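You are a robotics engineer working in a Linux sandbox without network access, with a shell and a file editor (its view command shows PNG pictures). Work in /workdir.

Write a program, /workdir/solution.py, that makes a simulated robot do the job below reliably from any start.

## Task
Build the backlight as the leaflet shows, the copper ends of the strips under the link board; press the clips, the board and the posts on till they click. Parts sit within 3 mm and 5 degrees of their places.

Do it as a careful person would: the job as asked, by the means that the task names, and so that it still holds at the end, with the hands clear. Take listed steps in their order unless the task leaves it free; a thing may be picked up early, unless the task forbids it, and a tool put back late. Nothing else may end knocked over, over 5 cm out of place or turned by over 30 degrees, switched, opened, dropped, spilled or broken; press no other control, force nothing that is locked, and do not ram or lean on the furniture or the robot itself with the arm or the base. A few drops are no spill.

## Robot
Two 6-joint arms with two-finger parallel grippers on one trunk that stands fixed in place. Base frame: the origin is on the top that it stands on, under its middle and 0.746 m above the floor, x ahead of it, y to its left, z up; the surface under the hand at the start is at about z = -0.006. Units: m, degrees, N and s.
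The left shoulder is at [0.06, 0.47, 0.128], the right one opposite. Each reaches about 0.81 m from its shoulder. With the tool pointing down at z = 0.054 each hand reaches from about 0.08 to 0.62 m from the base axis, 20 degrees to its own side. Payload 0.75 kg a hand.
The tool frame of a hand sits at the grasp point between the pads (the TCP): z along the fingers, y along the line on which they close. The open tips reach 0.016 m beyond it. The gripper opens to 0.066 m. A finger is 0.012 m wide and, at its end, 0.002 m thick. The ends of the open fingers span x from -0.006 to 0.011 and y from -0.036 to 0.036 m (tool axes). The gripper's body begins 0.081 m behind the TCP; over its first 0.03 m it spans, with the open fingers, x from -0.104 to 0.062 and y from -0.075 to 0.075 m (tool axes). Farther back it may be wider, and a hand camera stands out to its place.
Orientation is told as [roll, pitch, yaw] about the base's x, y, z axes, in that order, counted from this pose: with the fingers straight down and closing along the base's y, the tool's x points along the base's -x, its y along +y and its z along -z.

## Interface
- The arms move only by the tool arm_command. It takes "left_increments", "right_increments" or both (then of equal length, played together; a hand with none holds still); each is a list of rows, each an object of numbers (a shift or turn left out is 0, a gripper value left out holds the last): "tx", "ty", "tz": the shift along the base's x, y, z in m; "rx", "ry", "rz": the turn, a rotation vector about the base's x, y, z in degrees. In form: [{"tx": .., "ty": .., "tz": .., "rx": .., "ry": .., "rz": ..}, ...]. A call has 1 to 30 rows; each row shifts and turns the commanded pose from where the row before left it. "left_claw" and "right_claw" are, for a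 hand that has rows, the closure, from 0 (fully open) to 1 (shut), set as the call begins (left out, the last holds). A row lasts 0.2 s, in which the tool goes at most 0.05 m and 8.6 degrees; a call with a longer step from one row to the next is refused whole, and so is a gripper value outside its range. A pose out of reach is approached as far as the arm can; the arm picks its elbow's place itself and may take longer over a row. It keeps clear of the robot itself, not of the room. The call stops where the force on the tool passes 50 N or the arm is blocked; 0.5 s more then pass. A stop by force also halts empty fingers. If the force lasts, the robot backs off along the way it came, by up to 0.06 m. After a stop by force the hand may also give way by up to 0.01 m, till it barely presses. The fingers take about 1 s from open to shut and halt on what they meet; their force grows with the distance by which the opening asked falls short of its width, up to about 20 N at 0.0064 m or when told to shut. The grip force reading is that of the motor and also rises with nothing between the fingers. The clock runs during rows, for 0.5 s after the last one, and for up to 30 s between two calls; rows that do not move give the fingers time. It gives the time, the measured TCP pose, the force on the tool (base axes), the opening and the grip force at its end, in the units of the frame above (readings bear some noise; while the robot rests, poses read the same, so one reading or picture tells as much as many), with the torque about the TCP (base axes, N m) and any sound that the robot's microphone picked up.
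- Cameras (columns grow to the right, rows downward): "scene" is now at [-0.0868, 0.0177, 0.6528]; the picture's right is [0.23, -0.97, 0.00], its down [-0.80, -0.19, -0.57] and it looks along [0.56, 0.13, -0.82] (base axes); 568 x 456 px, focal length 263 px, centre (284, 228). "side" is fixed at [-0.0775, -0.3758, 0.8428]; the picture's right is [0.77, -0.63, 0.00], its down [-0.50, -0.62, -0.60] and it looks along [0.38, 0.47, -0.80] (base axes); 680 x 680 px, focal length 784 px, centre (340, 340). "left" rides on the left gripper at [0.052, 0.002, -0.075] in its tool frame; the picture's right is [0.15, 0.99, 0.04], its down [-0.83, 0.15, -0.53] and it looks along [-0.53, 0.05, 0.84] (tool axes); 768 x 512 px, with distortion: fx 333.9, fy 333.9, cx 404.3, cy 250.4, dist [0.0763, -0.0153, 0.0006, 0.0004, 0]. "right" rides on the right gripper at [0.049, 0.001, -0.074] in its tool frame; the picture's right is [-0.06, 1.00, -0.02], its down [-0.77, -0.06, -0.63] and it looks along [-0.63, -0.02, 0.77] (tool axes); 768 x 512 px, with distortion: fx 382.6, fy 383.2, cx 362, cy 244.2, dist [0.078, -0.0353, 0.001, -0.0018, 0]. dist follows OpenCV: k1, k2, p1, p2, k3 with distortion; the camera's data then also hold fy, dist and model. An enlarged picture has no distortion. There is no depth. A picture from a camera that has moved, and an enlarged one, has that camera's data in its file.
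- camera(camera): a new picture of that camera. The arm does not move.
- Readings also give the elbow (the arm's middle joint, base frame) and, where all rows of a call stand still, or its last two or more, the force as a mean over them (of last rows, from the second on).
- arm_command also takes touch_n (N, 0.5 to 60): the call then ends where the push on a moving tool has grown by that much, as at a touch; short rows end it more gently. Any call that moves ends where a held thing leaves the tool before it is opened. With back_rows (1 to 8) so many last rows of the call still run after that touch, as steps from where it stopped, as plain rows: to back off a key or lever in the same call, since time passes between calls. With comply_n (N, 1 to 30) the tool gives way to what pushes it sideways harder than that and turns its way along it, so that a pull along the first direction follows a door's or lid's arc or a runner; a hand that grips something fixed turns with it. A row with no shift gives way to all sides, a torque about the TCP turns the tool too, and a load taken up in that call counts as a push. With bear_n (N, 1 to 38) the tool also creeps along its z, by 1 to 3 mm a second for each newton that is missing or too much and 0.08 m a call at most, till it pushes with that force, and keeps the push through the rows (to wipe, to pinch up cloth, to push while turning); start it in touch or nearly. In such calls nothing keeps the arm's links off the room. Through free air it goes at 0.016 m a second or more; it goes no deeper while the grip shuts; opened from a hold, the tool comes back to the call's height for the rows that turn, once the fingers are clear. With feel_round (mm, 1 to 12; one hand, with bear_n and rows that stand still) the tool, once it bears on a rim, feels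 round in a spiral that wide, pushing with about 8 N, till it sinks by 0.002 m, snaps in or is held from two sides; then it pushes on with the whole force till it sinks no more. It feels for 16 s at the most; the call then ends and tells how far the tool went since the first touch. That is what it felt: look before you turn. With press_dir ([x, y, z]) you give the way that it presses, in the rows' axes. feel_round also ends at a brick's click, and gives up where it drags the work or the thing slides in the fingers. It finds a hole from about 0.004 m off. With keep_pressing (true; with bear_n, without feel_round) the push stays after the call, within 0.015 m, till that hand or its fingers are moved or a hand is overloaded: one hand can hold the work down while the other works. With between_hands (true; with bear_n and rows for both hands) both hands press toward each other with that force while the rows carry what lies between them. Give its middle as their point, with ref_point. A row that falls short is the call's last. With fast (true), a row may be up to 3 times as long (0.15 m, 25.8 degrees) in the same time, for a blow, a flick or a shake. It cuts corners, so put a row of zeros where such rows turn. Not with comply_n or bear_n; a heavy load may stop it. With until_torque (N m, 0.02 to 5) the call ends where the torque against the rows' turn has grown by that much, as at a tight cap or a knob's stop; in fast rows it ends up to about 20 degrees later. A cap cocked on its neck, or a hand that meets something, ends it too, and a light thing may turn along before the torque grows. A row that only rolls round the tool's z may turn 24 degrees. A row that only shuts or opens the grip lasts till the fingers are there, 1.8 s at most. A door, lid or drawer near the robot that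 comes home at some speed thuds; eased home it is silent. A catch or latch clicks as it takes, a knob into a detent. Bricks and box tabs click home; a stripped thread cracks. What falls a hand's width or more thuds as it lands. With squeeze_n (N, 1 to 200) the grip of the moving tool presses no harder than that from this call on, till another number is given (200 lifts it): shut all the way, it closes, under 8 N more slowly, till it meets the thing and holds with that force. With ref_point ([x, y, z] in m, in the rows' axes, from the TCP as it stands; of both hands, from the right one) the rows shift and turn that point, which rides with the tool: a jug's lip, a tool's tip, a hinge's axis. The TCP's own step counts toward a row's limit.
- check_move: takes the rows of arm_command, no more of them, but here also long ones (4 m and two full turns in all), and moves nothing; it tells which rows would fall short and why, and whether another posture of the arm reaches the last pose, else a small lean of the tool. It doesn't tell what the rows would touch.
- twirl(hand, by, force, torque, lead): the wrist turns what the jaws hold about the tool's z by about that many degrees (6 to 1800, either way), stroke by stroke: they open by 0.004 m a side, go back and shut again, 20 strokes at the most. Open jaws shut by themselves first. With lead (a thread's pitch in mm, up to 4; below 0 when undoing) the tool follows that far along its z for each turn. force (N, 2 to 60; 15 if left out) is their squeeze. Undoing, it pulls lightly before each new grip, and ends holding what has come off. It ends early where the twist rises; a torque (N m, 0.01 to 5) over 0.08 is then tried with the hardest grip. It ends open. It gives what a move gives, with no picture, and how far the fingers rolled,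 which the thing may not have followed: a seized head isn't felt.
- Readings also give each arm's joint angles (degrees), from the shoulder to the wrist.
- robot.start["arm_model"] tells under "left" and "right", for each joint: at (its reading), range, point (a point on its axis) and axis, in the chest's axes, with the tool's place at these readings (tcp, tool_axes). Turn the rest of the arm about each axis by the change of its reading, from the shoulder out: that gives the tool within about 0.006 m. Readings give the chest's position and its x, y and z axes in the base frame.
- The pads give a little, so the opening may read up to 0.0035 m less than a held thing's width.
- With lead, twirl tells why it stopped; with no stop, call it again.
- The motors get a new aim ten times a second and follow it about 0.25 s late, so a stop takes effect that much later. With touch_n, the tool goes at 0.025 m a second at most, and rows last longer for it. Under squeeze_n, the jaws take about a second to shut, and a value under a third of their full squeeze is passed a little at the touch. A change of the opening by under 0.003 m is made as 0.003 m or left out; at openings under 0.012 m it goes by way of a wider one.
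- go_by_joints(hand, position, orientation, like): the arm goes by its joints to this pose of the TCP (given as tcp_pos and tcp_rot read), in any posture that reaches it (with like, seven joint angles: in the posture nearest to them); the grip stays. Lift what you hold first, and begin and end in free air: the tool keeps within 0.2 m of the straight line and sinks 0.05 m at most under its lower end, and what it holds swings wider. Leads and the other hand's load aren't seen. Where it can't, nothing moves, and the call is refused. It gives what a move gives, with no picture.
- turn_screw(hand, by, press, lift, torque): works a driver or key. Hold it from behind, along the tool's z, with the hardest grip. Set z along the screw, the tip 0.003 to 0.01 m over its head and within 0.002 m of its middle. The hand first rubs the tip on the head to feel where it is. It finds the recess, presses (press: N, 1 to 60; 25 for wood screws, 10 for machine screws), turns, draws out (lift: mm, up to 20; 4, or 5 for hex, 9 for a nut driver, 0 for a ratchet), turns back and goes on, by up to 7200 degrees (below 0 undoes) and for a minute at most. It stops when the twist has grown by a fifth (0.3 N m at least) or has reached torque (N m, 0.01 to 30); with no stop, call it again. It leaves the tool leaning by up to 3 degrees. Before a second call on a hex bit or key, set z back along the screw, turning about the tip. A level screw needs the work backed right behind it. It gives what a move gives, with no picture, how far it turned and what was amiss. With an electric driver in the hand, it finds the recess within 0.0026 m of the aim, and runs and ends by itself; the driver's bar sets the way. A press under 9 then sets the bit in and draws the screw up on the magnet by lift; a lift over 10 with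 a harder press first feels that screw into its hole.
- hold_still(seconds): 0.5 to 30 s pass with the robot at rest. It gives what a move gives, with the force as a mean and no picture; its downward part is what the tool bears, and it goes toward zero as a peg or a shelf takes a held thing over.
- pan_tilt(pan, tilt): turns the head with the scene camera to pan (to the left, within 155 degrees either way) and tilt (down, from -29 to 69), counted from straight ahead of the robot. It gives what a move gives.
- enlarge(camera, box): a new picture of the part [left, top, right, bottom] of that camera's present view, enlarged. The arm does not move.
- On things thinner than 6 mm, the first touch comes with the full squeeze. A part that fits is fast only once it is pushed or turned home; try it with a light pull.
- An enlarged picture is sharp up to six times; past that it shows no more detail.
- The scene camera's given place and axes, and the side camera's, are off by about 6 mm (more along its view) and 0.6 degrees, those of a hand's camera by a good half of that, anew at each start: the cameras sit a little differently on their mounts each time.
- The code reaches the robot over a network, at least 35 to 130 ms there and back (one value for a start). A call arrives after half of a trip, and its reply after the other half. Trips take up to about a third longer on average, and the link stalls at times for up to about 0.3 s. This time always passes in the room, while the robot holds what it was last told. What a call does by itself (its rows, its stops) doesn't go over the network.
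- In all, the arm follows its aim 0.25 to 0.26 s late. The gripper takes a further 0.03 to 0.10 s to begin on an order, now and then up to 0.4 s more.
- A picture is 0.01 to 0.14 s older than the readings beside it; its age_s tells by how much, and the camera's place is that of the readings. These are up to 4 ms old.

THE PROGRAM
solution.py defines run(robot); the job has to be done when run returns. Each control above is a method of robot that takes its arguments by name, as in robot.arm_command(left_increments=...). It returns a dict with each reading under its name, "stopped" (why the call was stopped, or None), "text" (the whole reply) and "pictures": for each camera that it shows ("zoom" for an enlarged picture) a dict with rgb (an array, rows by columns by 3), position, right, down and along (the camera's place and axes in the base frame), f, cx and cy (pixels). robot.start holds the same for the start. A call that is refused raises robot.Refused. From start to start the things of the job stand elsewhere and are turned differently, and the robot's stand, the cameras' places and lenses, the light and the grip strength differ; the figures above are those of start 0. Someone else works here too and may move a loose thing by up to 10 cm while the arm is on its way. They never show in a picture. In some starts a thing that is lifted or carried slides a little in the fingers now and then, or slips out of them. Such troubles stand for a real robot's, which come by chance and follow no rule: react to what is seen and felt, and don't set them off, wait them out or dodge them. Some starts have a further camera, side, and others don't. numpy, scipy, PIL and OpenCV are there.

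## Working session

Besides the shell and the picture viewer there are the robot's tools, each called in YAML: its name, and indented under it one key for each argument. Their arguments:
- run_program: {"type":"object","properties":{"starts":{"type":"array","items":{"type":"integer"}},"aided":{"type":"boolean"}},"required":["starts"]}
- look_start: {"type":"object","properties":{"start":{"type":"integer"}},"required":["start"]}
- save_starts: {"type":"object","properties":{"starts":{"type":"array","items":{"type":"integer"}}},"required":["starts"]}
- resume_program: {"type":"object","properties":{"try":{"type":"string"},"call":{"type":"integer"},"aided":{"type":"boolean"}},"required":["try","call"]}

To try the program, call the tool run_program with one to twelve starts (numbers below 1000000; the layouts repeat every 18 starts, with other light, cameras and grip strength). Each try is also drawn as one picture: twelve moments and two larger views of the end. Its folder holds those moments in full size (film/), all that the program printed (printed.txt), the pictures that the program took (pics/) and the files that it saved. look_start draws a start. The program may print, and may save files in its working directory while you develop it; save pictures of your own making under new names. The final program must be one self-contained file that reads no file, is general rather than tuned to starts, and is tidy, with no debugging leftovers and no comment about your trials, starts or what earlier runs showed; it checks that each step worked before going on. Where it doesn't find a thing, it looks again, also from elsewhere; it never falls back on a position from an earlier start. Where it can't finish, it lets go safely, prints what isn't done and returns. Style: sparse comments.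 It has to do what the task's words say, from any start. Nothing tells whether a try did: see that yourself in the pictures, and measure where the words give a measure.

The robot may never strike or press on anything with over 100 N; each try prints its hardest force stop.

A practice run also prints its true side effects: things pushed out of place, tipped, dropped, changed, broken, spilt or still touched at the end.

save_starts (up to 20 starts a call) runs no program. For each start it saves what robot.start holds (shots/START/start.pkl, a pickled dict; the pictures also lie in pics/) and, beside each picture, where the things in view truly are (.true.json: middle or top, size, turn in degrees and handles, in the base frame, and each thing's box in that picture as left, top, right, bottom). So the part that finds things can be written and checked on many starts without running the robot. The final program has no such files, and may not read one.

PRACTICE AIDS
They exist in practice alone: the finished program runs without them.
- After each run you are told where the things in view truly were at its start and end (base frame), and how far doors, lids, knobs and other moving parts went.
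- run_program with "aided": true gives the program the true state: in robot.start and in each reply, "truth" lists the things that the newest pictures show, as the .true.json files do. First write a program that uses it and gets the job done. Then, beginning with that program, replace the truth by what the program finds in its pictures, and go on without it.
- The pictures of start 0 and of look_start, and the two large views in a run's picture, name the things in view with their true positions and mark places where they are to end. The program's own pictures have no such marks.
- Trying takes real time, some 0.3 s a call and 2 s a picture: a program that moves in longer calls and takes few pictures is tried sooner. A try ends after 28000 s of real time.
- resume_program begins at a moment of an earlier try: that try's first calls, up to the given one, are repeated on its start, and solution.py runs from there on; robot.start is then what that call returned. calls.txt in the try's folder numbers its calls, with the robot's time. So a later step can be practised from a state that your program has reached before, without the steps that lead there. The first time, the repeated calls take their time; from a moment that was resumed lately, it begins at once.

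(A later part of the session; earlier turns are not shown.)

```bash
cd /workdir && cat src/g_*.py
```

```text
from f_plan import *
# ---------------------------------------------------------------- the job

CRUISE = TABLE + 50 * MM
PATIENCE = 8


def reaches(view, T, *millimetres):
    return [int(max(3, m * MM * view.resolution(T[:3, 3]))) for m in millimetres]


class Job:
    def __init__(self, robot):
        self.arms = [Arm(robot, "left"), Arm(robot, "right")]
        self.bench = Bench(robot, self.arms)
        self.current = None
        self.last_seen = self.pan.T[:3, 3]

    @property
    def pan(self):
        return self.bench.pan

    def go_home(self, arm):
        if norm(offset(arm.tool, arm.home)[:3]) > 30 * MM:
            self.fly(arm, arm.home)

    def fly(self, arm, goal):
        """Up, across and down, as low as is safe and round the tall things."""
        if goal is not arm.home:
            self.go_home(self.arms[arm is self.arms[0]])
        boxes = BODY + [np.vstack(fingers(arm.width, 0))] + ([apply(arm.held, arm.load.kind.corners)] if arm.load else [])
        obstacles = self.bench.obstacles(arm.load)
        tall = obstacles[obstacles[:, 2] > CRUISE - 8 * MM]

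        def stages(*stops):
            return [arm.pose_at(along(t)) for along in (arm.path(arm.angles(a), b) for a, b in zip(stops, stops[1:]))
                    for t in np.linspace(0, 1, 16)]

        def lifted(T, poses):
            return raised(T, max(0, CRUISE - T[2, 3] - min((np.vstack(boxes) @ P[2, :3]).min() for P in poses)))

        def room(route):
            return min(box_gap(apply(inv(T), tall), box) for T in stages(*route) for box in boxes)

        sweep = stages(arm.tool, goal)
        first, last = lifted(arm.tool, sweep), lifted(goal, sweep)
        routes = [[first, last]]
        side = np.sign(arm.kin.shoulder[1])
        for x, y in itertools.product((0.3, 0.25, 0.35), (0.15, 0.25)):
            via = vec(x, side * y, min(first[2, 3], last[2, 3]))
            routes.append([first, pose(via, first), pose(via, last), last])
        enough = min(20 * MM, room([first, first]) - 2 * MM, room([last, last]) - 2 * MM)
        route = next((route for route in routes if room(route) >= enough), None) or max(routes, key=room)
        stops = [arm.tool] + route + [goal]
        arm.travel(*[b for a, b in zip(stops, stops[1:]) if norm(offset(a, b)) > 1e-6])

    def take_stock(self):
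        for arm in self.arms:
            self.go_home(arm)
        self.bench.survey()
        self.current = None

    def persist(self, step, *arguments):
        """Repeats a step, after a fresh look at the bench, till it works."""
        for attempt in range(PATIENCE):
            try:
                if attempt:
                    self.take_stock()
                return step(*arguments)
            except Setback as setback:
                reason = setback
            for arm in self.arms:
                if arm.load and arm.width < arm.load.kind.width - 8 * MM:
                    arm.load, self.last_seen = None, arm.tool[:3, 3]
        raise reason

    # ------------------------------------------------------------ calibration

    def sight(self, arm, tolerance):
        """Where the tool truly is, going by the pan."""
        T = self.pan.locate(arm.look(), 12 * DEG, freedom(20, 20, 20, 4, 4, 4))
        tool = None if T is None else self.pan.T @ inv(T) @ arm.tool
        if tool is None or norm(offset(tool, arm.tool)[:3]) > tolerance:
            raise Setback("the pan is not where it was")
        return tool

    def overlook(self, arm, spot, yaw, pitch, height):
        """A pose from which the hand's camera has a spot in view, or None."""
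        R = attitude(heading(spot - arm.kin.shoulder) + yaw * DEG, pitch * DEG)
        T = pose(spot + height * UP - 0.7 * height * (R @ arm.camera[:3, 2]) * vec(1, 1, 0), R)
        back = unit((arm.kin.shoulder + vec(0.12, 0, 0) - spot) * vec(1, 1, 0))
        poses = (pose(T[:3, 3] + distance * back, R) for distance in np.arange(0, 0.3, 0.01))
        return next((T for T in poses if strain(arm, T) < 3 and body_gap(T, self.bench.furniture) > 35 * MM), None)

    def begin(self):
        for arm in self.arms:
            arm.travel(arm.home)
        self.bench.aim()
        self.bench.find_pan(measure=True)
        self.bench.find_furniture()

    def first_sight(self, arm):
        self.fly(arm, self.overlook(arm, self.pan.T[:3, 3], 0, 0, 0.13))
        arm.find_own_fingers()
        arm.errors, arm.sightings = 0 * arm.errors, []
        arm.learn(self.sight(arm, 50 * MM))

    def measure_size(self, arm):
        """With the fingertips on the pan's floor, the camera's height and so the pan's size are known."""
        self.first_sight(arm)
        poses = [self.pan.T @ pose((0, 0, 16 * MM), attitude(yaw)) @ pose((-PINCH[0], 0, 0)) for yaw in (0, np.pi)]
        touch = min(poses, key=lambda T: strain(arm, T) + abs(arm.angles(T)[5]))
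        self.fly(arm, raised(touch, 35 * MM))
        arm.learn(self.sight(arm, 6 * MM))
        arm.travel(raised(touch, 12 * MM), speed=10 * MM)
        arm.settle(raised(touch, 12 * MM), across=2 * MM, height=3 * MM)
        arm.travel(raised(touch, -5 * MM), speed=5 * MM)
        arm.bear(4)
        tool = self.sight(arm, 6 * MM)
        tips, camera = apply(tool, np.vstack(fingers(arm.width, 0)))[:, 2].min(), (tool @ arm.camera)[2, 3]
        ratio = (camera - tips) / (camera - self.pan.T[2, 3])
        if abs(ratio - 1) > 0.05:
            raise Setback("the fingers did not reach the pan's floor")
        self.bench.pan = Pan(self.pan.scale * ratio, self.pan.T)
        self.go_home(arm)
        self.bench.find_pan()

    def calibrate(self, arm):
        """Learns the arm's errors from views of the pan, which must stay put meanwhile."""
        before = self.pan.T
        self.first_sight(arm)
        for stance in ((0, 0, 0.07), (70, 30, 0.12), (70, -25, 0.12), (-70, 0, 0.13), (-70, 30, 0.12)):
            T = self.overlook(arm, before[:3, 3], *stance)
            if T is not None:
                self.fly(arm, T)
                with contextlib.suppress(Setback):
                    arm.learn(self.sight(arm, 12 * MM))
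        self.go_home(arm)
        self.bench.find_pan()
        if len(arm.sightings) < 2 or norm(offset(self.pan.T, before)[:2]) > 2.5 * MM:
            raise Setback("the pan has moved")

    # ------------------------------------------------------------ taking and setting down

    def hunt(self, kind):
        """Goes over the bench with the hands' cameras till a part of this kind shows."""
        bench = self.bench
        spots = lattice(block((170, 410), (-420, 540), [0]), 160)
        for spot in [self.last_seen * vec(1, 1, 0)] + sorted(spots, key=lambda spot: norm(spot - self.last_seen)):
            arm = self.arms[int(spot[1] < 0)]
            T = self.overlook(arm, spot, 0, 20, 0.11)
            if T is None:
                continue
            self.fly(arm, T)
            arm.grip(FULL_OPENING)
            view = arm.look()
            bench.blank_out(view, [part for part in bench.loose if part.kind is not kind])
            found = [part for part in bench.find_parts(view, kind) if bench.doubt(part) < 4]
            if found:
                bench.loose.append(max(found, key=lambda part: part.score))
                return
        raise Setback(f"no loose {kind.name} is to be found")

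    def inspect(self, arm, part):
        """Finds a part exactly, from just above it."""
        kind = part.kind
        view = arm.look(part.middle + block((-40, 40), (-40, 40), [0]) if kind.round else None)
        spins = np.arange(-3, 3.1, 1) if not kind.round else (-7, 0, 7) if posture(part.T) == LYING else (0,)
        score, T = search(view, kind.looks, [kind.spun(part.T, a * DEG) for a in spins], 14 * MM)[0]
        if kind.round and score < 0.65:
            level = self.bench.level(part.middle)
            score, T = search(view, kind.looks, [kind.resting(R, part.middle, level) for R in kind.attitudes(YAWS)], 20 * MM)[0]
        if not kind.is_at(view, T, score):
            raise Setback(f"the {kind.name} is not where it was seen")
        tilt = 0.3 if kind.round and posture(T) == UPRIGHT else 2
        part.T, _ = fit_outline(view, T, kind.looks, freedom(3, 3, 1, tilt, tilt, 5), reaches(view, T, 2.5, 1.5, 1, 0.6, 0.6))

    def take(self, part, step):
        arm, kind = step.arm, part.kind
        self.bench.misses.append(step.tool)
        arm.grip(kind.width + (JAW_ROOM if kind.round else 30 * MM))
        self.fly(arm, backed(step.tool, 32 * MM))
        self.inspect(arm, part)
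        if part.T[:3, 2] @ step.T[:3, 2] < np.cos(25 * DEG):
            return
        axis = 2 if kind.round else 1
        spin = heading(part.T[:, axis]) - heading(step.T[:, axis]) if norm(step.T[:2, axis]) > 0.7 else 0
        tool = hand_on(kind, part.T, turn(0, 0, spin) @ step.tool[:3, :3])
        if not kind.round:
            arm.grip(kind.width + JAW_ROOM)
        arm.travel(backed(tool, 13 * MM), speed=10 * MM)
        arm.settle(backed(tool, 13 * MM), across=1.5 * MM, height=3 * MM, tilt=1.5 * DEG)
        arm.settle(tool, across=1.2 * MM, height=1 * MM, yaw=1 * DEG, tilt=3 * DEG, tries=5)
        held = inv(tool) @ part.T
        held = nudged(held, offset(inv(arm.tool) @ part.T, held) * vec(1, 0, 1, 0, 1, 0))
        arm.grip(0)
        if not -5 * MM < arm.width - kind.width < 1 * MM:
            self.let_go(arm)
            raise Setback(f"the fingers did not get the {kind.name}")
        arm.load, arm.held = part, held
        self.bench.misses.pop()

    def let_go(self, arm):
        arm.grip(arm.width + JAW_ROOM + 2 * MM)
        arm.load, self.last_seen = None, arm.tool[:3, 3]
        arm.travel(raised(backed(arm.tool, 15 * MM), 15 * MM), speed=10 * MM)

    def put(self, part, step):
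        arm = step.arm
        self.fly(arm, raised(step.tool, 10 * MM))
        arm.settle(raised(step.tool, 5 * MM), across=3 * MM, height=3 * MM, yaw=3 * DEG)
        for _ in range(3):
            if arm.way_to(step.tool)[2] < -0.5 * MM:
                arm.sink(raised(step.tool, -1 * MM))
        self.let_go(arm)
        part.T = step.T

    # ------------------------------------------------------------ fitting

    def measure_hold(self, arm, view):
        """Finds how the part sits in the hand, and blanks it out. It slides and turns in the pads' plane."""
        kind, camera = arm.load.kind, view.T
        pads = pose(R=turn(np.pi / 2, 0, 0))
        view.T, expected = pads @ arm.camera, pads @ arm.held
        spins = np.arange(-2, 3) * (8 if kind.name != "strip" else 3) * DEG
        _, T = search(view, kind.looks, [kind.spun(expected, spin) for spin in spins], 6 * MM)[0]
        slack = freedom(1, 1, 0.5, 0.5, 0.5, 2)
        T, share = fit_outline(view, T, kind.looks, slack, reaches(view, T, 1.5, 1, 0.6, 0.6), expected)
        view.hide(T, kind.solids, 3)
        view.T = camera
        if share > 0.4:
            arm.held = inv(pads) @ T

    def aim(self, arm, step, pan):
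        """Looks at the part and the pins from beside the seat; gives the pan's pose as this hand has it."""
        kind, place = step.seat.kind, inv(self.pan.T) @ step.T
        hover = raised(pan @ place @ inv(arm.held), kind.stroke + 7 * MM)
        hover[:2, 3] -= 11 * MM * hover[:2, 0]
        arm.travel(hover, speed=15 * MM)
        arm.settle(hover, across=2 * MM, height=2 * MM, tilt=1 * DEG)
        view = arm.look((pan @ place)[:3, 3] + block((-30, 30), (-30, 30), (0, 30)) if kind.round else None)
        self.measure_hold(arm, view)
        if not kind.round:
            pan = self.pan.confirm(view, pan, freedom(2, 2, 0.7, 0.2, 0.2, 0.3))
        if step.seat.pins:
            pan, share = fit_outline(view, pan, [self.pan.pins(step.seat)], freedom(3, 3, 0.3, 0.01, 0.01, 0.01),
                                     reaches(view, pan @ place, 3, 2, 1, 0.6, 0.6))
            if share < 0.4:
                raise Setback("a pin is not where it was")
        return pan

    def engage(self, arm, seated, stroke):
        """Lowers the part over its pins, circling ever wider while it rests on them. Tells whether it went on."""
        for radius in vec(1, 2, 0) * MM:
            for _ in range(4):
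                height = -arm.way_to(seated)[2]
                arm.sink(raised(seated, -1 * MM))
                if -arm.way_to(seated)[2] < 0.4 * stroke:
                    return True
                if height + arm.way_to(seated)[2] < 2 * MM:
                    break
            if radius:
                arm.stir(radius)
        return False

    def press(self, arm, seated):
        """Pushes harder and harder; tells whether something clicked."""
        for force in range(8, 45, 5):
            if arm.clicks or arm.force[2] > 42 or arm.way_to(seated)[2] > 4 * MM:
                break
            arm.bear(force)
        return arm.clicks > 0

    def is_seated(self, view, seat, pan):
        kind, T = seat.kind, pan @ seat.T
        score, found = search(view, kind.looks, [T], 3 * MM)[0]
        found, share = fit_outline(view, found, kind.looks, freedom(2, 2, 1, 1, 1, 1), reaches(view, T, 2, 1, 0.6, 0.6), T)
        return share > 0.4 and norm(apply(found, kind.corners) - apply(T, kind.corners), axis=1).max() < 3 * MM

    def fit(self, part, step):
        arm, kind, seat = step.arm, part.kind, step.seat
        self.fly(arm, raised(step.tool, CRUISE - step.T[2, 3]))
        view = arm.look()
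        self.measure_hold(arm, view)
        pan = self.pan.confirm(view, self.pan.T, freedom(4, 4, 2, 0.4, 0.4, 1))
        arm.clicks = 0
        for _ in range(3):
            pan = self.aim(arm, step, pan)
            seated = pan @ inv(self.pan.T) @ step.T @ inv(arm.held)
            arm.settle(raised(seated, kind.stroke + 5 * MM), across=2 * MM, height=2.5 * MM, tilt=1.5 * DEG)
            arm.settle(raised(seated, kind.stroke + 2 * MM), across=0.6 * MM, yaw=(2 if kind.round else 0.2) * DEG)
            if self.engage(arm, seated, kind.stroke):
                break
            arm.travel(raised(arm.tool, 8 * MM), speed=10 * MM)
        else:
            raise Setback(f"the {kind.name} does not go onto its pins")
        arm.bear(3)
        clicked = kind.name == "strip" or self.press(arm, seated)
        arm.bear(0)
        self.let_go(arm)
        view = arm.look()
        there = self.is_seated(view, seat, self.pan.confirm(view, pan, freedom(2, 2, 1, 0.3, 0.3, 0.5)))
        if not clicked:
            raise Setback(f"the {kind.name} is not home")
        seat.filled = True
        self.bench.loose.remove(part)

    def choose(self, kind):
        """The part to go on with, and its next step."""
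        if not self.bench.of_kind(kind):
            self.hunt(kind)
        parts = [arm.load for arm in self.arms if arm.load] or self.bench.of_kind(kind)
        best = np.inf, None, None
        for part in sorted(parts, key=lambda part: part is not self.current):
            cost, step = Planner(self.bench, part).first_step()
            if cost < best[0]:
                best = cost, part, step
            if cost < (np.inf if part is self.current else 12 + REGRIP_COST * posture(part.T)):
                break
        if best[0] == np.inf:
            raise Setback(f"no hand can bring a {kind.name} to its seat")
        return best[1:]

    def add(self, kind):
        """Brings one more part of this kind onto a seat."""
        for _ in range(12):
            self.current, step = self.choose(kind)
            getattr(self, step.action)(self.current, step)
            if step.action == "fit":
                return
        raise Setback(f"a {kind.name} will not stand up")

    def build(self):
        self.begin()
        self.persist(self.measure_size, self.arms[0])
        for arm in self.arms:
            self.persist(self.calibrate, arm)
        self.persist(self.take_stock)
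        for kind in self.pan.kinds:
            while self.pan.open_seats(kind):
                self.persist(self.add, kind)
        self.take_stock()
```

```bash
cd /workdir && cat exp/log.py exp/e7.py show.py fits.py ed.py build.py; ls; ls runs | tail -20
```

```text
import pickle,time,traceback,os,sys
np.set_printoptions(linewidth=200,formatter={'float':lambda x:'%.1f'%x})
_LOG=open('log.txt','w',buffering=1)
class S: arm=None;t=0;n=0;job=None;view=None;stack=[];truth=None
def P(*a): print('%4d %3d'%(S.t,S.n),*a,file=_LOG)
def fmt(e): return '%s%s'%(e[:3]/MM,e[3:]/DEG)
def say(tag,arm,put): P('  ',tag,fmt(offset(arm.tool,put)),'F',arm.force,'w%.1f'%(arm.width/MM))
_REC=open('rec.pkl','wb')
def rec(**k): pickle.dump(dict(k,n=S.n,t=S.t,where=list(S.stack)),_REC);_REC.flush()
class Spy:
    def __init__(s,r): s.r=r;s.start=r.start;s.Refused=r.Refused
    def __getattr__(s,name):
        def f(**k):
            r=getattr(s.r,name)(**k);S.n+=1;S.t=r.get('t',S.t)
            if r.get('truth'): rec(what='truth',truth=r['truth'])
            extra=[l for l in r['text'].split('\n') if not l.startswith(('t:','left_','right_','chest','head pan','left joints','right joints'))]
            if name=='arm_command':
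                if extra: P('   TEXT',extra)
                rec(what='cmd',k=k,r={a:b for a,b in r.items() if a not in('text','pictures','truth')})
            return r
        return f
def wrap_fn(owner,name,after=None,before=None):
    f=owner[name] if isinstance(owner,dict) else getattr(owner,name)
    def g(*a,**k):
        if before: before(*a,**k)
        S.stack.append(name)
        try: r=f(*a,**k)
        finally: S.stack.pop()
        if after: after(r,*a,**k)
        return r
    if isinstance(owner,dict): owner[name]=g
    else: setattr(owner,name,g)
def _kind(looks): return next((k.name for k in S.job.pan.kinds if k.looks[0].solids is looks[0].solids),'x')
def _search(r,view,looks,poses,radius):
    if 'survey' not in S.stack and 'hunt' not in S.stack: P('   search',_kind(looks),'%.2f'%r[0][0],fmt(offset(r[0][1],poses[len(poses)//2])))
def _fit(r,view,T,looks,fr,re,expected=None):
    E=T if expected is None else expected;e=offset(r[0],E);A=S.arm or S.job.arms[0];R=turn(-np.pi/2,0,0) if 'measure_hold' in S.stack else A.tool[:3,:3].T
    P('   outline',S.stack[-1],_kind(looks),'%.2f'%r[1],fmt(np.r_[R@e[:3],R@e[3:]]))
    rec(what='outline',kind=_kind(looks),cam=view.T,T=r[0],T0=E,scale=S.job.pan.scale,tool=A.tool,w=A.width,pan=S.job.pan.T,share=r[1])
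def _marks(r,view,T,*a): P('   marks',r[1].sum(),fmt(offset(r[0],T)))
def _look(v,arm,*a): S.arm=arm;rec(what='look',arm=arm.name,cam=v.T,tool=arm.tool,w=arm.width,pan=S.job.pan.T,scale=S.job.pan.scale,held=arm.held,kind=arm.load and arm.load.kind.name,filled=[s.filled for s in S.job.pan.seats])
def _view(v,b,*a): rec(what='scene',cam=v.T,pan=b.pan.T,scale=b.pan.scale,filled=[s.filled for s in b.pan.seats],lift=b.lift.copy())
def _settle(r,arm,goal,**k): P('   settled',S.n-S.n0,fmt(offset(arm.tool,goal)))
wrap_fn(globals(),'search',_search);wrap_fn(globals(),'fit_outline',_fit);wrap_fn(globals(),'fit_marks',_marks)
wrap_fn(Arm,'look',_look);wrap_fn(Bench,'view',_view);wrap_fn(Arm,'settle',_settle,lambda *a,**k:setattr(S,'n0',S.n))
wrap_fn(Arm,'bear',lambda r,a,f:rec(what='bear',q=a.q,lead=a.lead,F=a.force,J=a.jacobian()))
wrap_fn(Arm,'creep');wrap_fn(Arm,'travel')
wrap_fn(Arm,'learn',lambda r,a,T:P('   learn',a.name,a.errors[:6]/DEG,a.errors[6:12]/MM,'res',fmt(offset(T,a.tool))))
wrap_fn(Bench,'survey',lambda r,b,*a,**k:P('SURVEY scale %.3f'%b.pan.scale,b.pan.T[:2,3]/MM,*['%s%d(%d,%d)%d'%(p.kind.name[0],posture(p.T),*p.middle[:2]/MM,p.score*100) for p in b.loose]))
wrap_fn(Job,'choose',lambda r,j,k:P('STEP',k.name,posture(r[0].T),r[1].action,r[1].arm.name,r[1].tool[:2,3]/MM,'pitch %d'%(np.arcsin(r[1].tool[2,0])/DEG),'q',r[1].arm.angles(r[1].tool)//DEG,'seat %d'%j.pan.seats.index(r[1].seat) if r[1].seat else ''))
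wrap_fn(Job,'take',lambda r,j,p,s:P('  took w%+.1f'%((s.arm.width-p.kind.width)/MM),s.arm.load is not None))
wrap_fn(Job,'fit',lambda r,j,p,s:P('FITTED',p.kind.name))
wrap_fn(Job,'is_seated',lambda r,*a:P('  seated',r))
wrap_fn(Job,'engage',lambda r,j,a,T,*k:say('engaged %s'%r,a,T),lambda j,a,T,*k:setattr(S,'seat',T))
for _n in('sink','stir','bear'): wrap_fn(Arm,_n,lambda r,a,x,_n=_n:'fit' in S.stack and say(_n+(' %d'%x if _n=='bear' else ''),a,S.seat))
for _n in [n for n,v in vars(Job).items() if callable(v) and v.__name__!='g' and n not in('__init__','persist','build')]: wrap_fn(Job,_n)
_init=Setback.__init__
def _sb(self,*a): _init(self,*a);P('SETBACK',*a,S.stack)
Setback.__init__=_sb
_ji=Job.__init__
def _j(self,robot): S.job=self;_ji(self,Spy(robot))
Job.__init__=_j
def run(robot):
    job=Job(robot)
    try: job.build()
    except Exception: P(traceback.format_exc())
    print(''.join('x' if s.filled else '.' for s in job.pan.seats),' '*2500)
# show.py RUN START n1 n2 ... [c=cols] [s=scale] [raw]: pictures of these calls with overlays -> v/a.png
from dev import *
import json,os
def records(d):
    f=open(d+'/rec.pkl','rb');R=[]
    while True:
        try: R.append(pickle.load(f))
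        except Exception: return R
def pics(d):
    ns=[int(l.split()[0]) for l in open(d+'/calls.txt') if 'enlarge' in l]
    fs=sorted(glob.glob(d+'/pics/*_zoom.png'),key=lambda f:int(os.path.basename(f).split('_')[0]))
    return dict(zip(ns,fs))
def picture(d,n):
    if os.path.exists(f'{d}/p{n}.pkl'):
        p=pickle.load(open(f'{d}/p{n}.pkl','rb'));p['rgb']=cv2.imdecode(p['rgb'],1);return p
    f=pics(d)[n];p=json.load(open(f[:-3]+'json'));p['rgb']=cv2.imread(f)[...,::-1].copy();return p
def rundir(run,start): return f'/workdir/runs/{int(run):03d}_start{start}'
if __name__=='__main__':
    d=rundir(*sys.argv[1:3]);R=records(d);opt=dict(a.split('=') for a in sys.argv[3:] if '=' in a);ims=[]
    have=sorted({r['n'] for r in R if r['what'] in('look','scene')});ns=[]
    for a in sys.argv[3:]:
        if a[0].isdigit(): lo,hi=(a.split('-')*2)[:2] if '-' in a else (a,a);ns+=[n for n in have if int(lo)<=n<=int(hi)]
    for n in ns:
        p=picture(d,n);im=p['rgb'][...,::-1].copy()
        for r in [r for r in R if r['n']==n and 'raw' not in sys.argv]:
            if r['what'] in('look','scene'):
                v=View(p,r['cam']);pan=Pan(r['scale'],r['pan'])
                for s,f in zip(pan.seats,r['filled']): s.filled=f
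                for u in v.project(apply(pan.T,pan.marks)): cv2.drawMarker(im,tuple(int(x) for x in np.clip(u,-9999,9999)),(255,0,0),0,7)
                if r['what']=='look': draw(im,v,r['tool'],[Look(fingers(r['w'],0,25),'dark',0)],(0,200,0))
            if r['what']=='outline' and r['kind']!='x':
                k=[k for k in make_kinds(r['scale']) if k.name==r['kind']][0];v=View(p,r['cam'])
                draw(im,v,r['T0'],k.looks,(255,150,0));draw(im,v,r['T'],k.looks)
        cv2.putText(im,str(n),(5,25),0,.9,(0,0,255),2);ims.append(im)
    sheet(ims,int(opt.get('c',min(len(ims),2))),sc=float(opt.get('s',1)))
# fits.py RUN starts: one line per fit: heights after each sink/stir/bear
import sys,re
for s in sys.argv[2:]:
    print('==',s);o=None
    for l in open(f'runs/{int(sys.argv[1]):03d}_start{s}/log.txt'):
        w=l.split()
        if len(w)<3: continue
        if w[2]=='STEP' and w[5]=='fit': o=[w[1],w[3],w[6][0],'p'+w[w.index('pitch')+1]]
        elif o is None: continue
        elif w[2] in('sink','stir','bear'):
            a=re.findall(r'\[([^\]]*)\]',l);z=a[0].split()[2]
            o.append({'sink':'','stir':'@'}.get(w[2],'')+z+('(%.0f)'%float(a[2].split()[2]) if w[2]=='bear' else ''))
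        elif 'heard' in l: o.append('<'+l.split('heard: ')[1].strip("']\n")+'>')
        elif w[2] in('engaged','seated'): o.append(w[2][0]+w[3][0])
        elif w[2] in('FITTED','SETBACK'):
            if len(o)>4: print(*o[:34],w[2][:3])
            o=None
def sub(f,old,new,upto=None):
    import glob
    f=f if '/' in f or '.' in f else glob.glob('/workdir/src/%s_*.py'%f)[0]
    s=open(f).read();assert s.count(old)==1,(s.count(old),old);i=s.index(old);j=i+len(old) if upto is None else (len(s) if upto=='' else s.index(upto,i+1))
    open(f,'w').write(s[:i]+new+s[j:])
import sys,re,glob
# build.py [extra files]: concatenates src/*.py (+ extras) into solution.py
out=[]
for f in sorted(glob.glob('src/*.py'))+sys.argv[1:]:
    t=re.sub(r'^from [a-z]_\w+ import \*\n','',open(f).read(),flags=re.M)
    out.append(t.strip('\n')+'\n')
open('solution.py','w').write('\n\n'.join(out))
compile(open('solution.py').read(),'solution.py','exec')
ba.py
ba2.py
build.py
dev.py
dump.py
dump2.py
ed.py
errmodel.py
exp
fingermodel.py
fits.py
lay.py
mont.py
panmodel.py
partmodel.py
pics
runs
shots
show.py
solution.py
src
src_v1
start0
steps.py
sysid.py
sysid2.py
sysid3.py
sysid4.py
sysid5.py
sysid6.py
t1.py
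t10.py
t11.py
t2.py
t3.py
t4.py
t5.py
t6.py
t7.py
t8.py
t9.py
v
006_start7
007_start2
008_start2
009_start0
009_start1
009_start2
009_start3
009_start4
009_start5
009_start6
009_start7
009_start8
010_start2
010_start3
011_start1
011_start2
011_start3
011_start4
011_start5
011_start7
```

```bash
cd /workdir && python3 fits.py 11 1 2 3 4 5 7; for s in 1 2 3 4 5 7; do echo == $s; grep SETBACK runs/011_start$s/log.txt | cut -c1-120; tail -1 runs/011_start$s/log.txt | cut -c1-200; done; ls runs/011_start2; cat dev.py
```

```text
== 1
61 strip l p0 8.2 4.6 1.1 eT -0.6(7) -0.6(3) sT FIT
87 strip l p-1 6.6 3.0 eT 1.4(1) 2.0(-2) sT FIT
116 strip l p1 8.6 4.4 0.2 eT -0.7(10) -0.6(0) sT FIT
139 clip r p1 5.9 4.3 @2.8 0.6 eT -1.3(7) -1.4(11) <snap> -2.1(14) -2.2(-0) sT FIT
164 clip r p1 6.9 4.5 4.0 @0.5 0.4 eT -0.7(8) -0.8(12) -0.9(15) -1.9(20) -5.6(22) -5.5(2) sT SET
== 2
60 strip l p1 6.4 1.0 eT 0.4(5) 0.4(2) sT FIT
82 strip l p1 8.2 4.1 2.1 eT 1.2(8) 1.2(2) sT FIT
108 strip l p1 5.4 2.6 eT 1.3(4) 1.3(-1) sT FIT
134 clip r p1 4.4 -1.0 eT -1.3(6) -1.5(12) <snap> -2.5(15) -2.5(-2) sT FIT
168 clip r p16 2.9 1.2 eT <snap> -0.6(6) -0.7(3) sT FIT
191 clip r p16 5.2 5.9 @3.7 0.5 eT <snap> -2.5(6) -2.4(0) sT FIT
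227 clip l p0 3.9 1.3 eT -0.8(1) -1.6(7) <snap> -2.7(16) -2.5(-3) sT FIT
257 clip l p-15 4.2 -1.0 eT -1.4(6) -1.7(14) <snap> -2.6(18) -2.6(3) sT FIT
303 clip l p0 4.3 0.1 eT -0.3(3) <snap> -1.4(9) -1.3(-2) sT FIT
351 board l p-2 8.4 5.0 1.6 eT 1.0(8) <snap> 0.2(10) -0.1(3) sT FIT
374 post r p16 7.6 @4.2 3.0 @3.1 3.0 eF SET
399 post r p24 4.3 2.7 @1.4 1.3 eT 0.9(8) 0.8(12) 0.8(16) 0.7(22) 0.6(23) 0.4(29) -0.0(31) -0.2(38) -0.6(46) 0.5(2) sT SET
477 post l p-15 6.5 2.1 eT 2.0(4) 1.9(10) 1.8(15) 1.7(20) 1.6(24) <snap', 'stops so far: 1, the hardest at 121 N> 0.5(27) 0.8(-3) sT FIT
519 post l p0 8.0 @4.1 2.5 eT 2.4(7) 2.3(12) 2.3(17) 2.1(23) <snap', 'stops so far: 1, the hardest at 121 N> 1.1(23) 1.2(4) sF FIT
601 post r p8 <snap', 'stops so far: 1, the hardest at 121 N> SET
== 3
61 strip l p0 6.1 1.8 eT -0.5(7) -0.5(2) sT FIT
86 strip l p0 7.3 3.8 -0.2 eT -0.6(5) -0.6(2) sT FIT
110 strip l p1 6.4 1.5 eT -0.1(3) -0.2(-0) sT FIT
133 clip r p0 4.6 1.4 eT -1.4(6) -1.5(11) -1.6(14) -1.8(19) <snap> -2.9(26) -2.6(3) sT FIT
169 clip r p0 4.9 -0.1 eT -1.1(9) <snap> -2.1(13) -1.9(2) sT FIT
194 clip r p14 5.0 4.9 @2.5 1.3 eT -0.1(6) -0.2(9) -0.4(13) -0.5(17) <snap> -1.6(23) -1.2(0) sT FIT
244 clip l p0 4.5 2.7 eT 0.2(1) -1.5(6) -1.8(15) <snap> -2.9(19) -2.9(-4) sT FIT
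281 clip l p0 3.7 3.0 @-1.4 -1.4 eT -1.5(8) -1.6(13) -1.6(16) -1.7(22) <snap> -2.4(26) -2.4(-2) sT FIT
325 clip l p0 5.1 4.2 @-1.0 -1.3 eT -1.4(10) -1.4(13) -1.4(18) -1.1(22) -1.2(26) <snap> -2.6(30) -2.7(2) sT FIT
373 board l p-2 13.2 @12.9 12.8 @12.7 12.6 eF 13.0 @12.8 12.8 @12.7 12.6 eF 13.2 @13.0 13.0 @12.9 12.9 eF SET
421 board l p-3 13.6 @13.6 13.5 @13.4 13.4 eF 13.0 @13.0 13.0 @13.0 12.6 eF 12.9 @12.9 12.8 @12.8 12.8 eF SET
475 board l p-3 13.1 @13.0 12.9 @12.8 12.8 eF 13.4 @13.3 13.3 @13.0 12.9 eF 13.3 @13.2 13.2 @13.1 13.0 eF SET
518 board l p-4 13.0 @13.0 12.8 @13.2 13.2 eF 12.9 @12.8 12.7 @12.6 12.5 eF 13.3 @13.2 13.2 @13.1 13.1 eF SET
567 board l p-4 13.4 @13.1 12.9 @12.9 12.8 eF 13.0 @12.9 12.9 @12.8 12.7 eF 13.5 @13.4 13.4 @13.2 13.2 eF SET
609 board l p-4 13.1 @13.1 13.0 @12.9 13.0 eF 13.3 @12.9 12.9 @12.9 12.6 eF 13.2 @12.9 12.9 @12.8 12.8 eF SET
660 board l p-4 13.4 @12.9 12.8 @12.7 12.6 eF 13.5 @13.4 13.4 @13.2 13.2 eF 12.9 @12.9 12.8 @12.8 12.8 eF SET
709 board l p-4 13.3 @13.2 13.0 @12.9 12.9 eF 13.3 @13.2 13.2 @13.0 12.9 eF 12.9 @12.9 12.7 @12.6 12.6 eF SET
== 4
== 5
60 strip l p0 8.7 @6.4 4.0 0.6 eT -0.3(4) -0.2(-1) sT FIT
87 strip l p-1 6.5 1.2 eT 0.2(3) 0.2(-0) sT FIT
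108 strip l p0 8.0 @6.8 2.2 eT 0.3(2) 0.2(-2) sT FIT
130 clip r p0 4.1 2.7 eT -0.3(2) -2.0(8) -2.2(18) -3.2(19) -6.1(22) -4.9(0) sT SET
== 7
61 strip l p0 10.3 6.8 5.7 @3.9 2.1 eT 0.6(4) 0.7(-1) sT FIT
87 strip l p0 7.6 3.8 eT 1.5(2) 1.6(-1) sT FIT
125 strip l p0 8.9 6.9 5.0 @3.3 0.6 eT 0.4(9) 0.5(1) sT FIT
152 clip r p0 8.4 3.7 3.6 @3.3 3.0 eT 2.9(5) -3.0(9) -3.0(15) -3.0(20) -3.1(27) -3.1(30) -3.1(36) -3.1(42) -2.9(1) sT SET
== 1
 299 185 SETBACK the clip is not home ['add', 'fit']
 337 206 SETBACK a pin is not where it was ['add', 'fit', 'aim']
 361 218 SETBACK a pin is not where it was ['add', 'fit', 'aim']
 384 230 SETBACK a pin is not where it was ['add', 'fit', 'aim']
 408 242 SETBACK a pin is not where it was ['add', 'fit', 'aim']
 431 254 SETBACK a pin is not where it was ['add', 'fit', 'aim']
 455 266 SETBACK a pin is not where it was ['add', 'fit', 'aim']
 479 278 SETBACK a pin is not where it was ['add', 'fit', 'aim']

== 2
 662 393 SETBACK a pin is not where it was ['add', 'fit', 'aim']
 707 424 SETBACK the post is not home ['add', 'fit']
 787 464 SETBACK stopped in row 4 (left hand): the force on the tool passed its limit at 121 N (the readings are from af
 958 564 SETBACK a pin is not where it was ['add', 'fit', 'aim']
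 978 578 SETBACK a pin is not where it was ['add', 'fit', 'aim']
1002 595 SETBACK a pin is not where it was ['add', 'fit', 'aim']
1028 613 SETBACK a pin is not where it was ['add', 'fit', 'aim']
1063 631 SETBACK the post is not where it was seen ['add', 'take', 'inspect']
1179 687 SETBACK a pin is not where it was ['add', 'fit', 'aim']
1204 705 SETBACK a pin is not where it was ['add', 'fit', 'aim']
1220 716 SETBACK a pin is not where it was ['add', 'fit', 'aim']

== 3
 716 415 SETBACK the board does not go onto its pins ['add', 'fit']
 809 469 SETBACK the board does not go onto its pins ['add', 'fit']
 886 512 SETBACK the board does not go onto its pins ['add', 'fit']
 971 561 SETBACK the board does not go onto its pins ['add', 'fit']
1047 603 SETBACK the board does not go onto its pins ['add', 'fit']
1135 654 SETBACK the board does not go onto its pins ['add', 'fit']
1220 703 SETBACK the board does not go onto its pins ['add', 'fit']
1316 759 SETBACK the board does not go onto its pins ['add', 'fit']

== 4
  98  62 SETBACK the pan is not where it was ['add', 'fit']
 118  72 SETBACK the pan is not where it was ['add', 'fit']
 136  82 SETBACK the pan is not where it was ['add', 'fit']
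 156  92 SETBACK the pan is not where it was ['add', 'fit']
 175 102 SETBACK the pan is not where it was ['add', 'fit']
 194 112 SETBACK the pan is not where it was ['add', 'fit']
 214 122 SETBACK the pan is not where it was ['add', 'fit']
 233 132 SETBACK the pan is not where it was ['add', 'fit']

== 5
 246 148 SETBACK the clip is not home ['add', 'fit']
 259 157 SETBACK the clip is not where it was seen ['add', 'take', 'inspect']
 282 173 SETBACK a pin is not where it was ['add', 'fit', 'aim']
 297 183 SETBACK a pin is not where it was ['add', 'fit', 'aim']
 313 194 SETBACK a pin is not where it was ['add', 'fit', 'aim']
 330 205 SETBACK a pin is not where it was ['add', 'fit', 'aim']
 345 215 SETBACK a pin is not where it was ['add', 'fit', 'aim']
 360 225 SETBACK a pin is not where it was ['add', 'fit', 'aim']

== 7
 185 118 SETBACK the pan is not where it was ['add', 'fit', 'aim']
 299 187 SETBACK the clip is not home ['add', 'fit']
 334 207 SETBACK a pin is not where it was ['add', 'fit', 'aim']
 356 219 SETBACK a pin is not where it was ['add', 'fit', 'aim']
 380 232 SETBACK a pin is not where it was ['add', 'fit', 'aim']
 402 244 SETBACK a pin is not where it was ['add', 'fit', 'aim']
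 424 256 SETBACK a pin is not where it was ['add', 'fit', 'aim']
 446 268 SETBACK a pin is not where it was ['add', 'fit', 'aim']
 469 280 SETBACK a pin is not where it was ['add', 'fit', 'aim']

calls.txt
film
film.png
log.txt
pics
printed.txt
rec.pkl
solution.py
import sys,pickle,time,glob,importlib
sys.path.insert(0,'/workdir/src')
for f in sorted(glob.glob('/workdir/src/*.py')): globals().update({k:v for k,v in vars(importlib.import_module(f.split('/')[-1][:-3])).items() if not k.startswith('__')})
np.set_printoptions(linewidth=200,formatter={'float':lambda x:'%5.1f'%x})
def draw(im,v,T,looks,col=(0,0,255),k=1):
    for l in looks:
        p,n=outline(v,T,l,3/k,False)
        for u in v.project(apply(T,p)):
            x,y=np.round((u+.5)*k-.5).astype(int)
            if 0<=x<im.shape[1] and 0<=y<im.shape[0]: im[y,x]=col
def sheet(ims,cols,out='/workdir/v/a.png',sc=1):
    h=max(i.shape[0] for i in ims);w=max(i.shape[1] for i in ims)
    G=np.zeros(((len(ims)+cols-1)//cols*h,cols*w,3),np.uint8)
    for k,i in enumerate(ims): G[k//cols*h:k//cols*h+i.shape[0],k%cols*w:k%cols*w+i.shape[1]]=i
    cv2.imwrite(out,cv2.resize(G,None,fx=sc,fy=sc,interpolation=cv2.INTER_AREA))
class Fake:
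    def __init__(s,start,pics): s.start=pickle.load(open(f'/workdir/shots/{start}/start.pkl','rb'));s.pics=pics
    def enlarge(s,**k): return dict(pictures=dict(zoom=s.pics.pop(0)))
def surveyed(s,run=9):
    D=pickle.load(open(f'/workdir/runs/{run:03d}_start{s}/log.pkl','rb'));P=[e['pic'] for e in D['log'][:5]]
    r=Fake(s,[P[i] for i in(4,4,1,2,4,3)]);arms=[Arm(r,'left'),Arm(r,'right')];B=Bench(r,arms);B.wide=View(P[0])
    B.find_pan(True);B.survey();return B,arms,D
```

View /workdir/start0/pics/000_side.png

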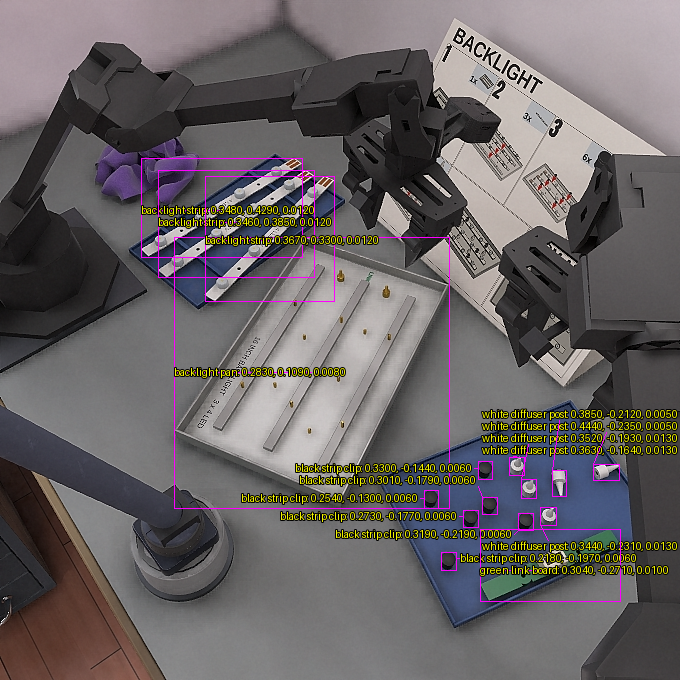

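```bash
cd /workdir && sed -n '/ 373 STEP/,/ 415 SETBACK/p' runs/011_start3/log.txt | cut -c1-160 | head -40; python3 show.py 11 3 373-385 c=2; cp v/a.png v/b.png; python3 show.py 11 2 374-398 c=3 s=0.7
```

```text
 638 373 STEP board 0 fit left [339.1 226.7] pitch -2 q [-44.0 25.0 97.0 5.0 59.0 -130.0] seat 9
 643 375    search board 0.57 [1.0 2.0 0.0][0.0 0.0 0.0]
 643 375    outline measure_hold board 0.78 [1.6 0.4 -2.5][-0.3 0.5 -1.0]
 643 375    marks 5 [-0.9 0.7 -0.6][-0.2 -0.1 -0.0]
 643 375    outline fit x 0.73 [-0.1 0.6 0.3][-0.0 0.0 0.0]
 646 377    settled 1 [-0.1 0.6 -0.6][-0.3 -0.5 0.0]
 646 378    search board 0.74 [0.0 0.0 0.0][0.0 0.0 0.0]
 646 378    outline measure_hold board 0.79 [0.6 0.1 -0.5][-0.3 0.9 -0.1]
 646 378    marks 3 [-0.4 0.1 -0.0][-0.0 -0.0 -0.1]
 646 378    outline aim x 0.85 [0.3 0.1 -0.2][0.0 0.0 -0.0]
 646 378    outline aim x 0.99 [-0.0 -0.0 0.0][0.0 0.0 -0.0]
 649 380    settled 2 [0.4 -1.1 0.6][0.2 0.0 -0.4]
 651 381    settled 1 [0.5 -0.1 0.9][0.7 0.3 0.1]
 652 382    sink [0.5 -0.0 13.2][0.6 0.3 0.2] F [-2.7 3.4 9.4] w24.3
 657 383    stir [0.8 -0.3 12.9][0.7 0.7 -0.1] F [-2.5 0.8 10.2] w24.3
 658 384    sink [0.8 -0.3 12.8][0.7 0.8 0.1] F [-2.2 2.9 11.9] w24.3
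 663 385    stir [0.7 -0.4 12.7][0.8 1.1 0.2] F [-1.3 0.6 11.2] w24.3
 664 386    sink [0.8 -0.6 12.6][0.7 1.2 -0.2] F [-2.5 2.2 10.6] w24.3
 664 386    engaged False [0.8 -0.6 12.6][0.7 1.2 -0.2] F [-2.5 2.2 10.6] w24.3
 667 388    settled 0 [-0.9 -0.4 -0.1][0.3 0.2 0.2]
 667 389    search board 0.72 [0.0 0.0 0.0][0.0 0.0 0.0]
 667 389    outline measure_hold board 0.78 [-0.0 0.1 0.2][-0.2 0.3 0.1]
 667 389    marks 3 [-0.2 0.3 -0.1][-0.0 -0.0 -0.2]
 667 389    outline aim x 0.85 [0.0 -0.0 -0.1][0.0 0.0 0.0]
 667 389    outline aim x 1.00 [-0.1 -0.0 0.0][0.0 0.0 -0.0]
 669 390    settled 1 [0.1 -1.4 -0.5][-0.5 -0.4 -0.3]
 673 393    settled 3 [-0.4 0.2 0.7][0.1 -0.1 -0.1]
 675 394    sink [-0.2 0.2 13.0][0.2 0.1 -0.0] F [-3.7 4.6 11.6] w24.3
 679 395    stir [-0.0 0.4 12.8][0.2 0.1 0.3] F [-4.2 2.6 14.1] w23.9
 681 396    sink [-0.0 0.2 12.8][0.2 0.2 -0.0] F [-2.6 2.9 15.6] w23.9
 685 397    stir [0.1 0.1 12.7][0.1 0.2 -0.1] F [-2.0 1.8 11.1] w23.9
 687 398    sink [0.2 -0.0 12.6][0.2 0.3 -0.1] F [-1.9 1.0 12.5] w23.9
 687 398    engaged False [0.2 -0.0 12.6][0.2 0.3 -0.1] F [-1.9 1.0 12.5] w23.9
 691 401    settled 1 [0.2 0.2 -1.4][-0.7 0.1 -0.2]
 691 402    search board 0.72 [-1.0 -1.0 0.0][0.0 0.0 0.0]
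 691 402    outline measure_hold board 0.78 [-0.1 0.2 -0.1][-0.5 -0.4 0.0]
 691 402    marks 3 [-0.2 0.3 -0.3][-0.1 -0.0 -0.1]
 691 402    outline aim x 0.84 [0.0 -0.0 0.1][0.0 0.1 -0.0]
 691 402    outline aim x 1.00 [-0.0 -0.0 0.0][0.0 0.0 -0.0]
 693 403    settled 1 [0.3 -1.6 0.4][-0.1 -0.2 -0.4]
```

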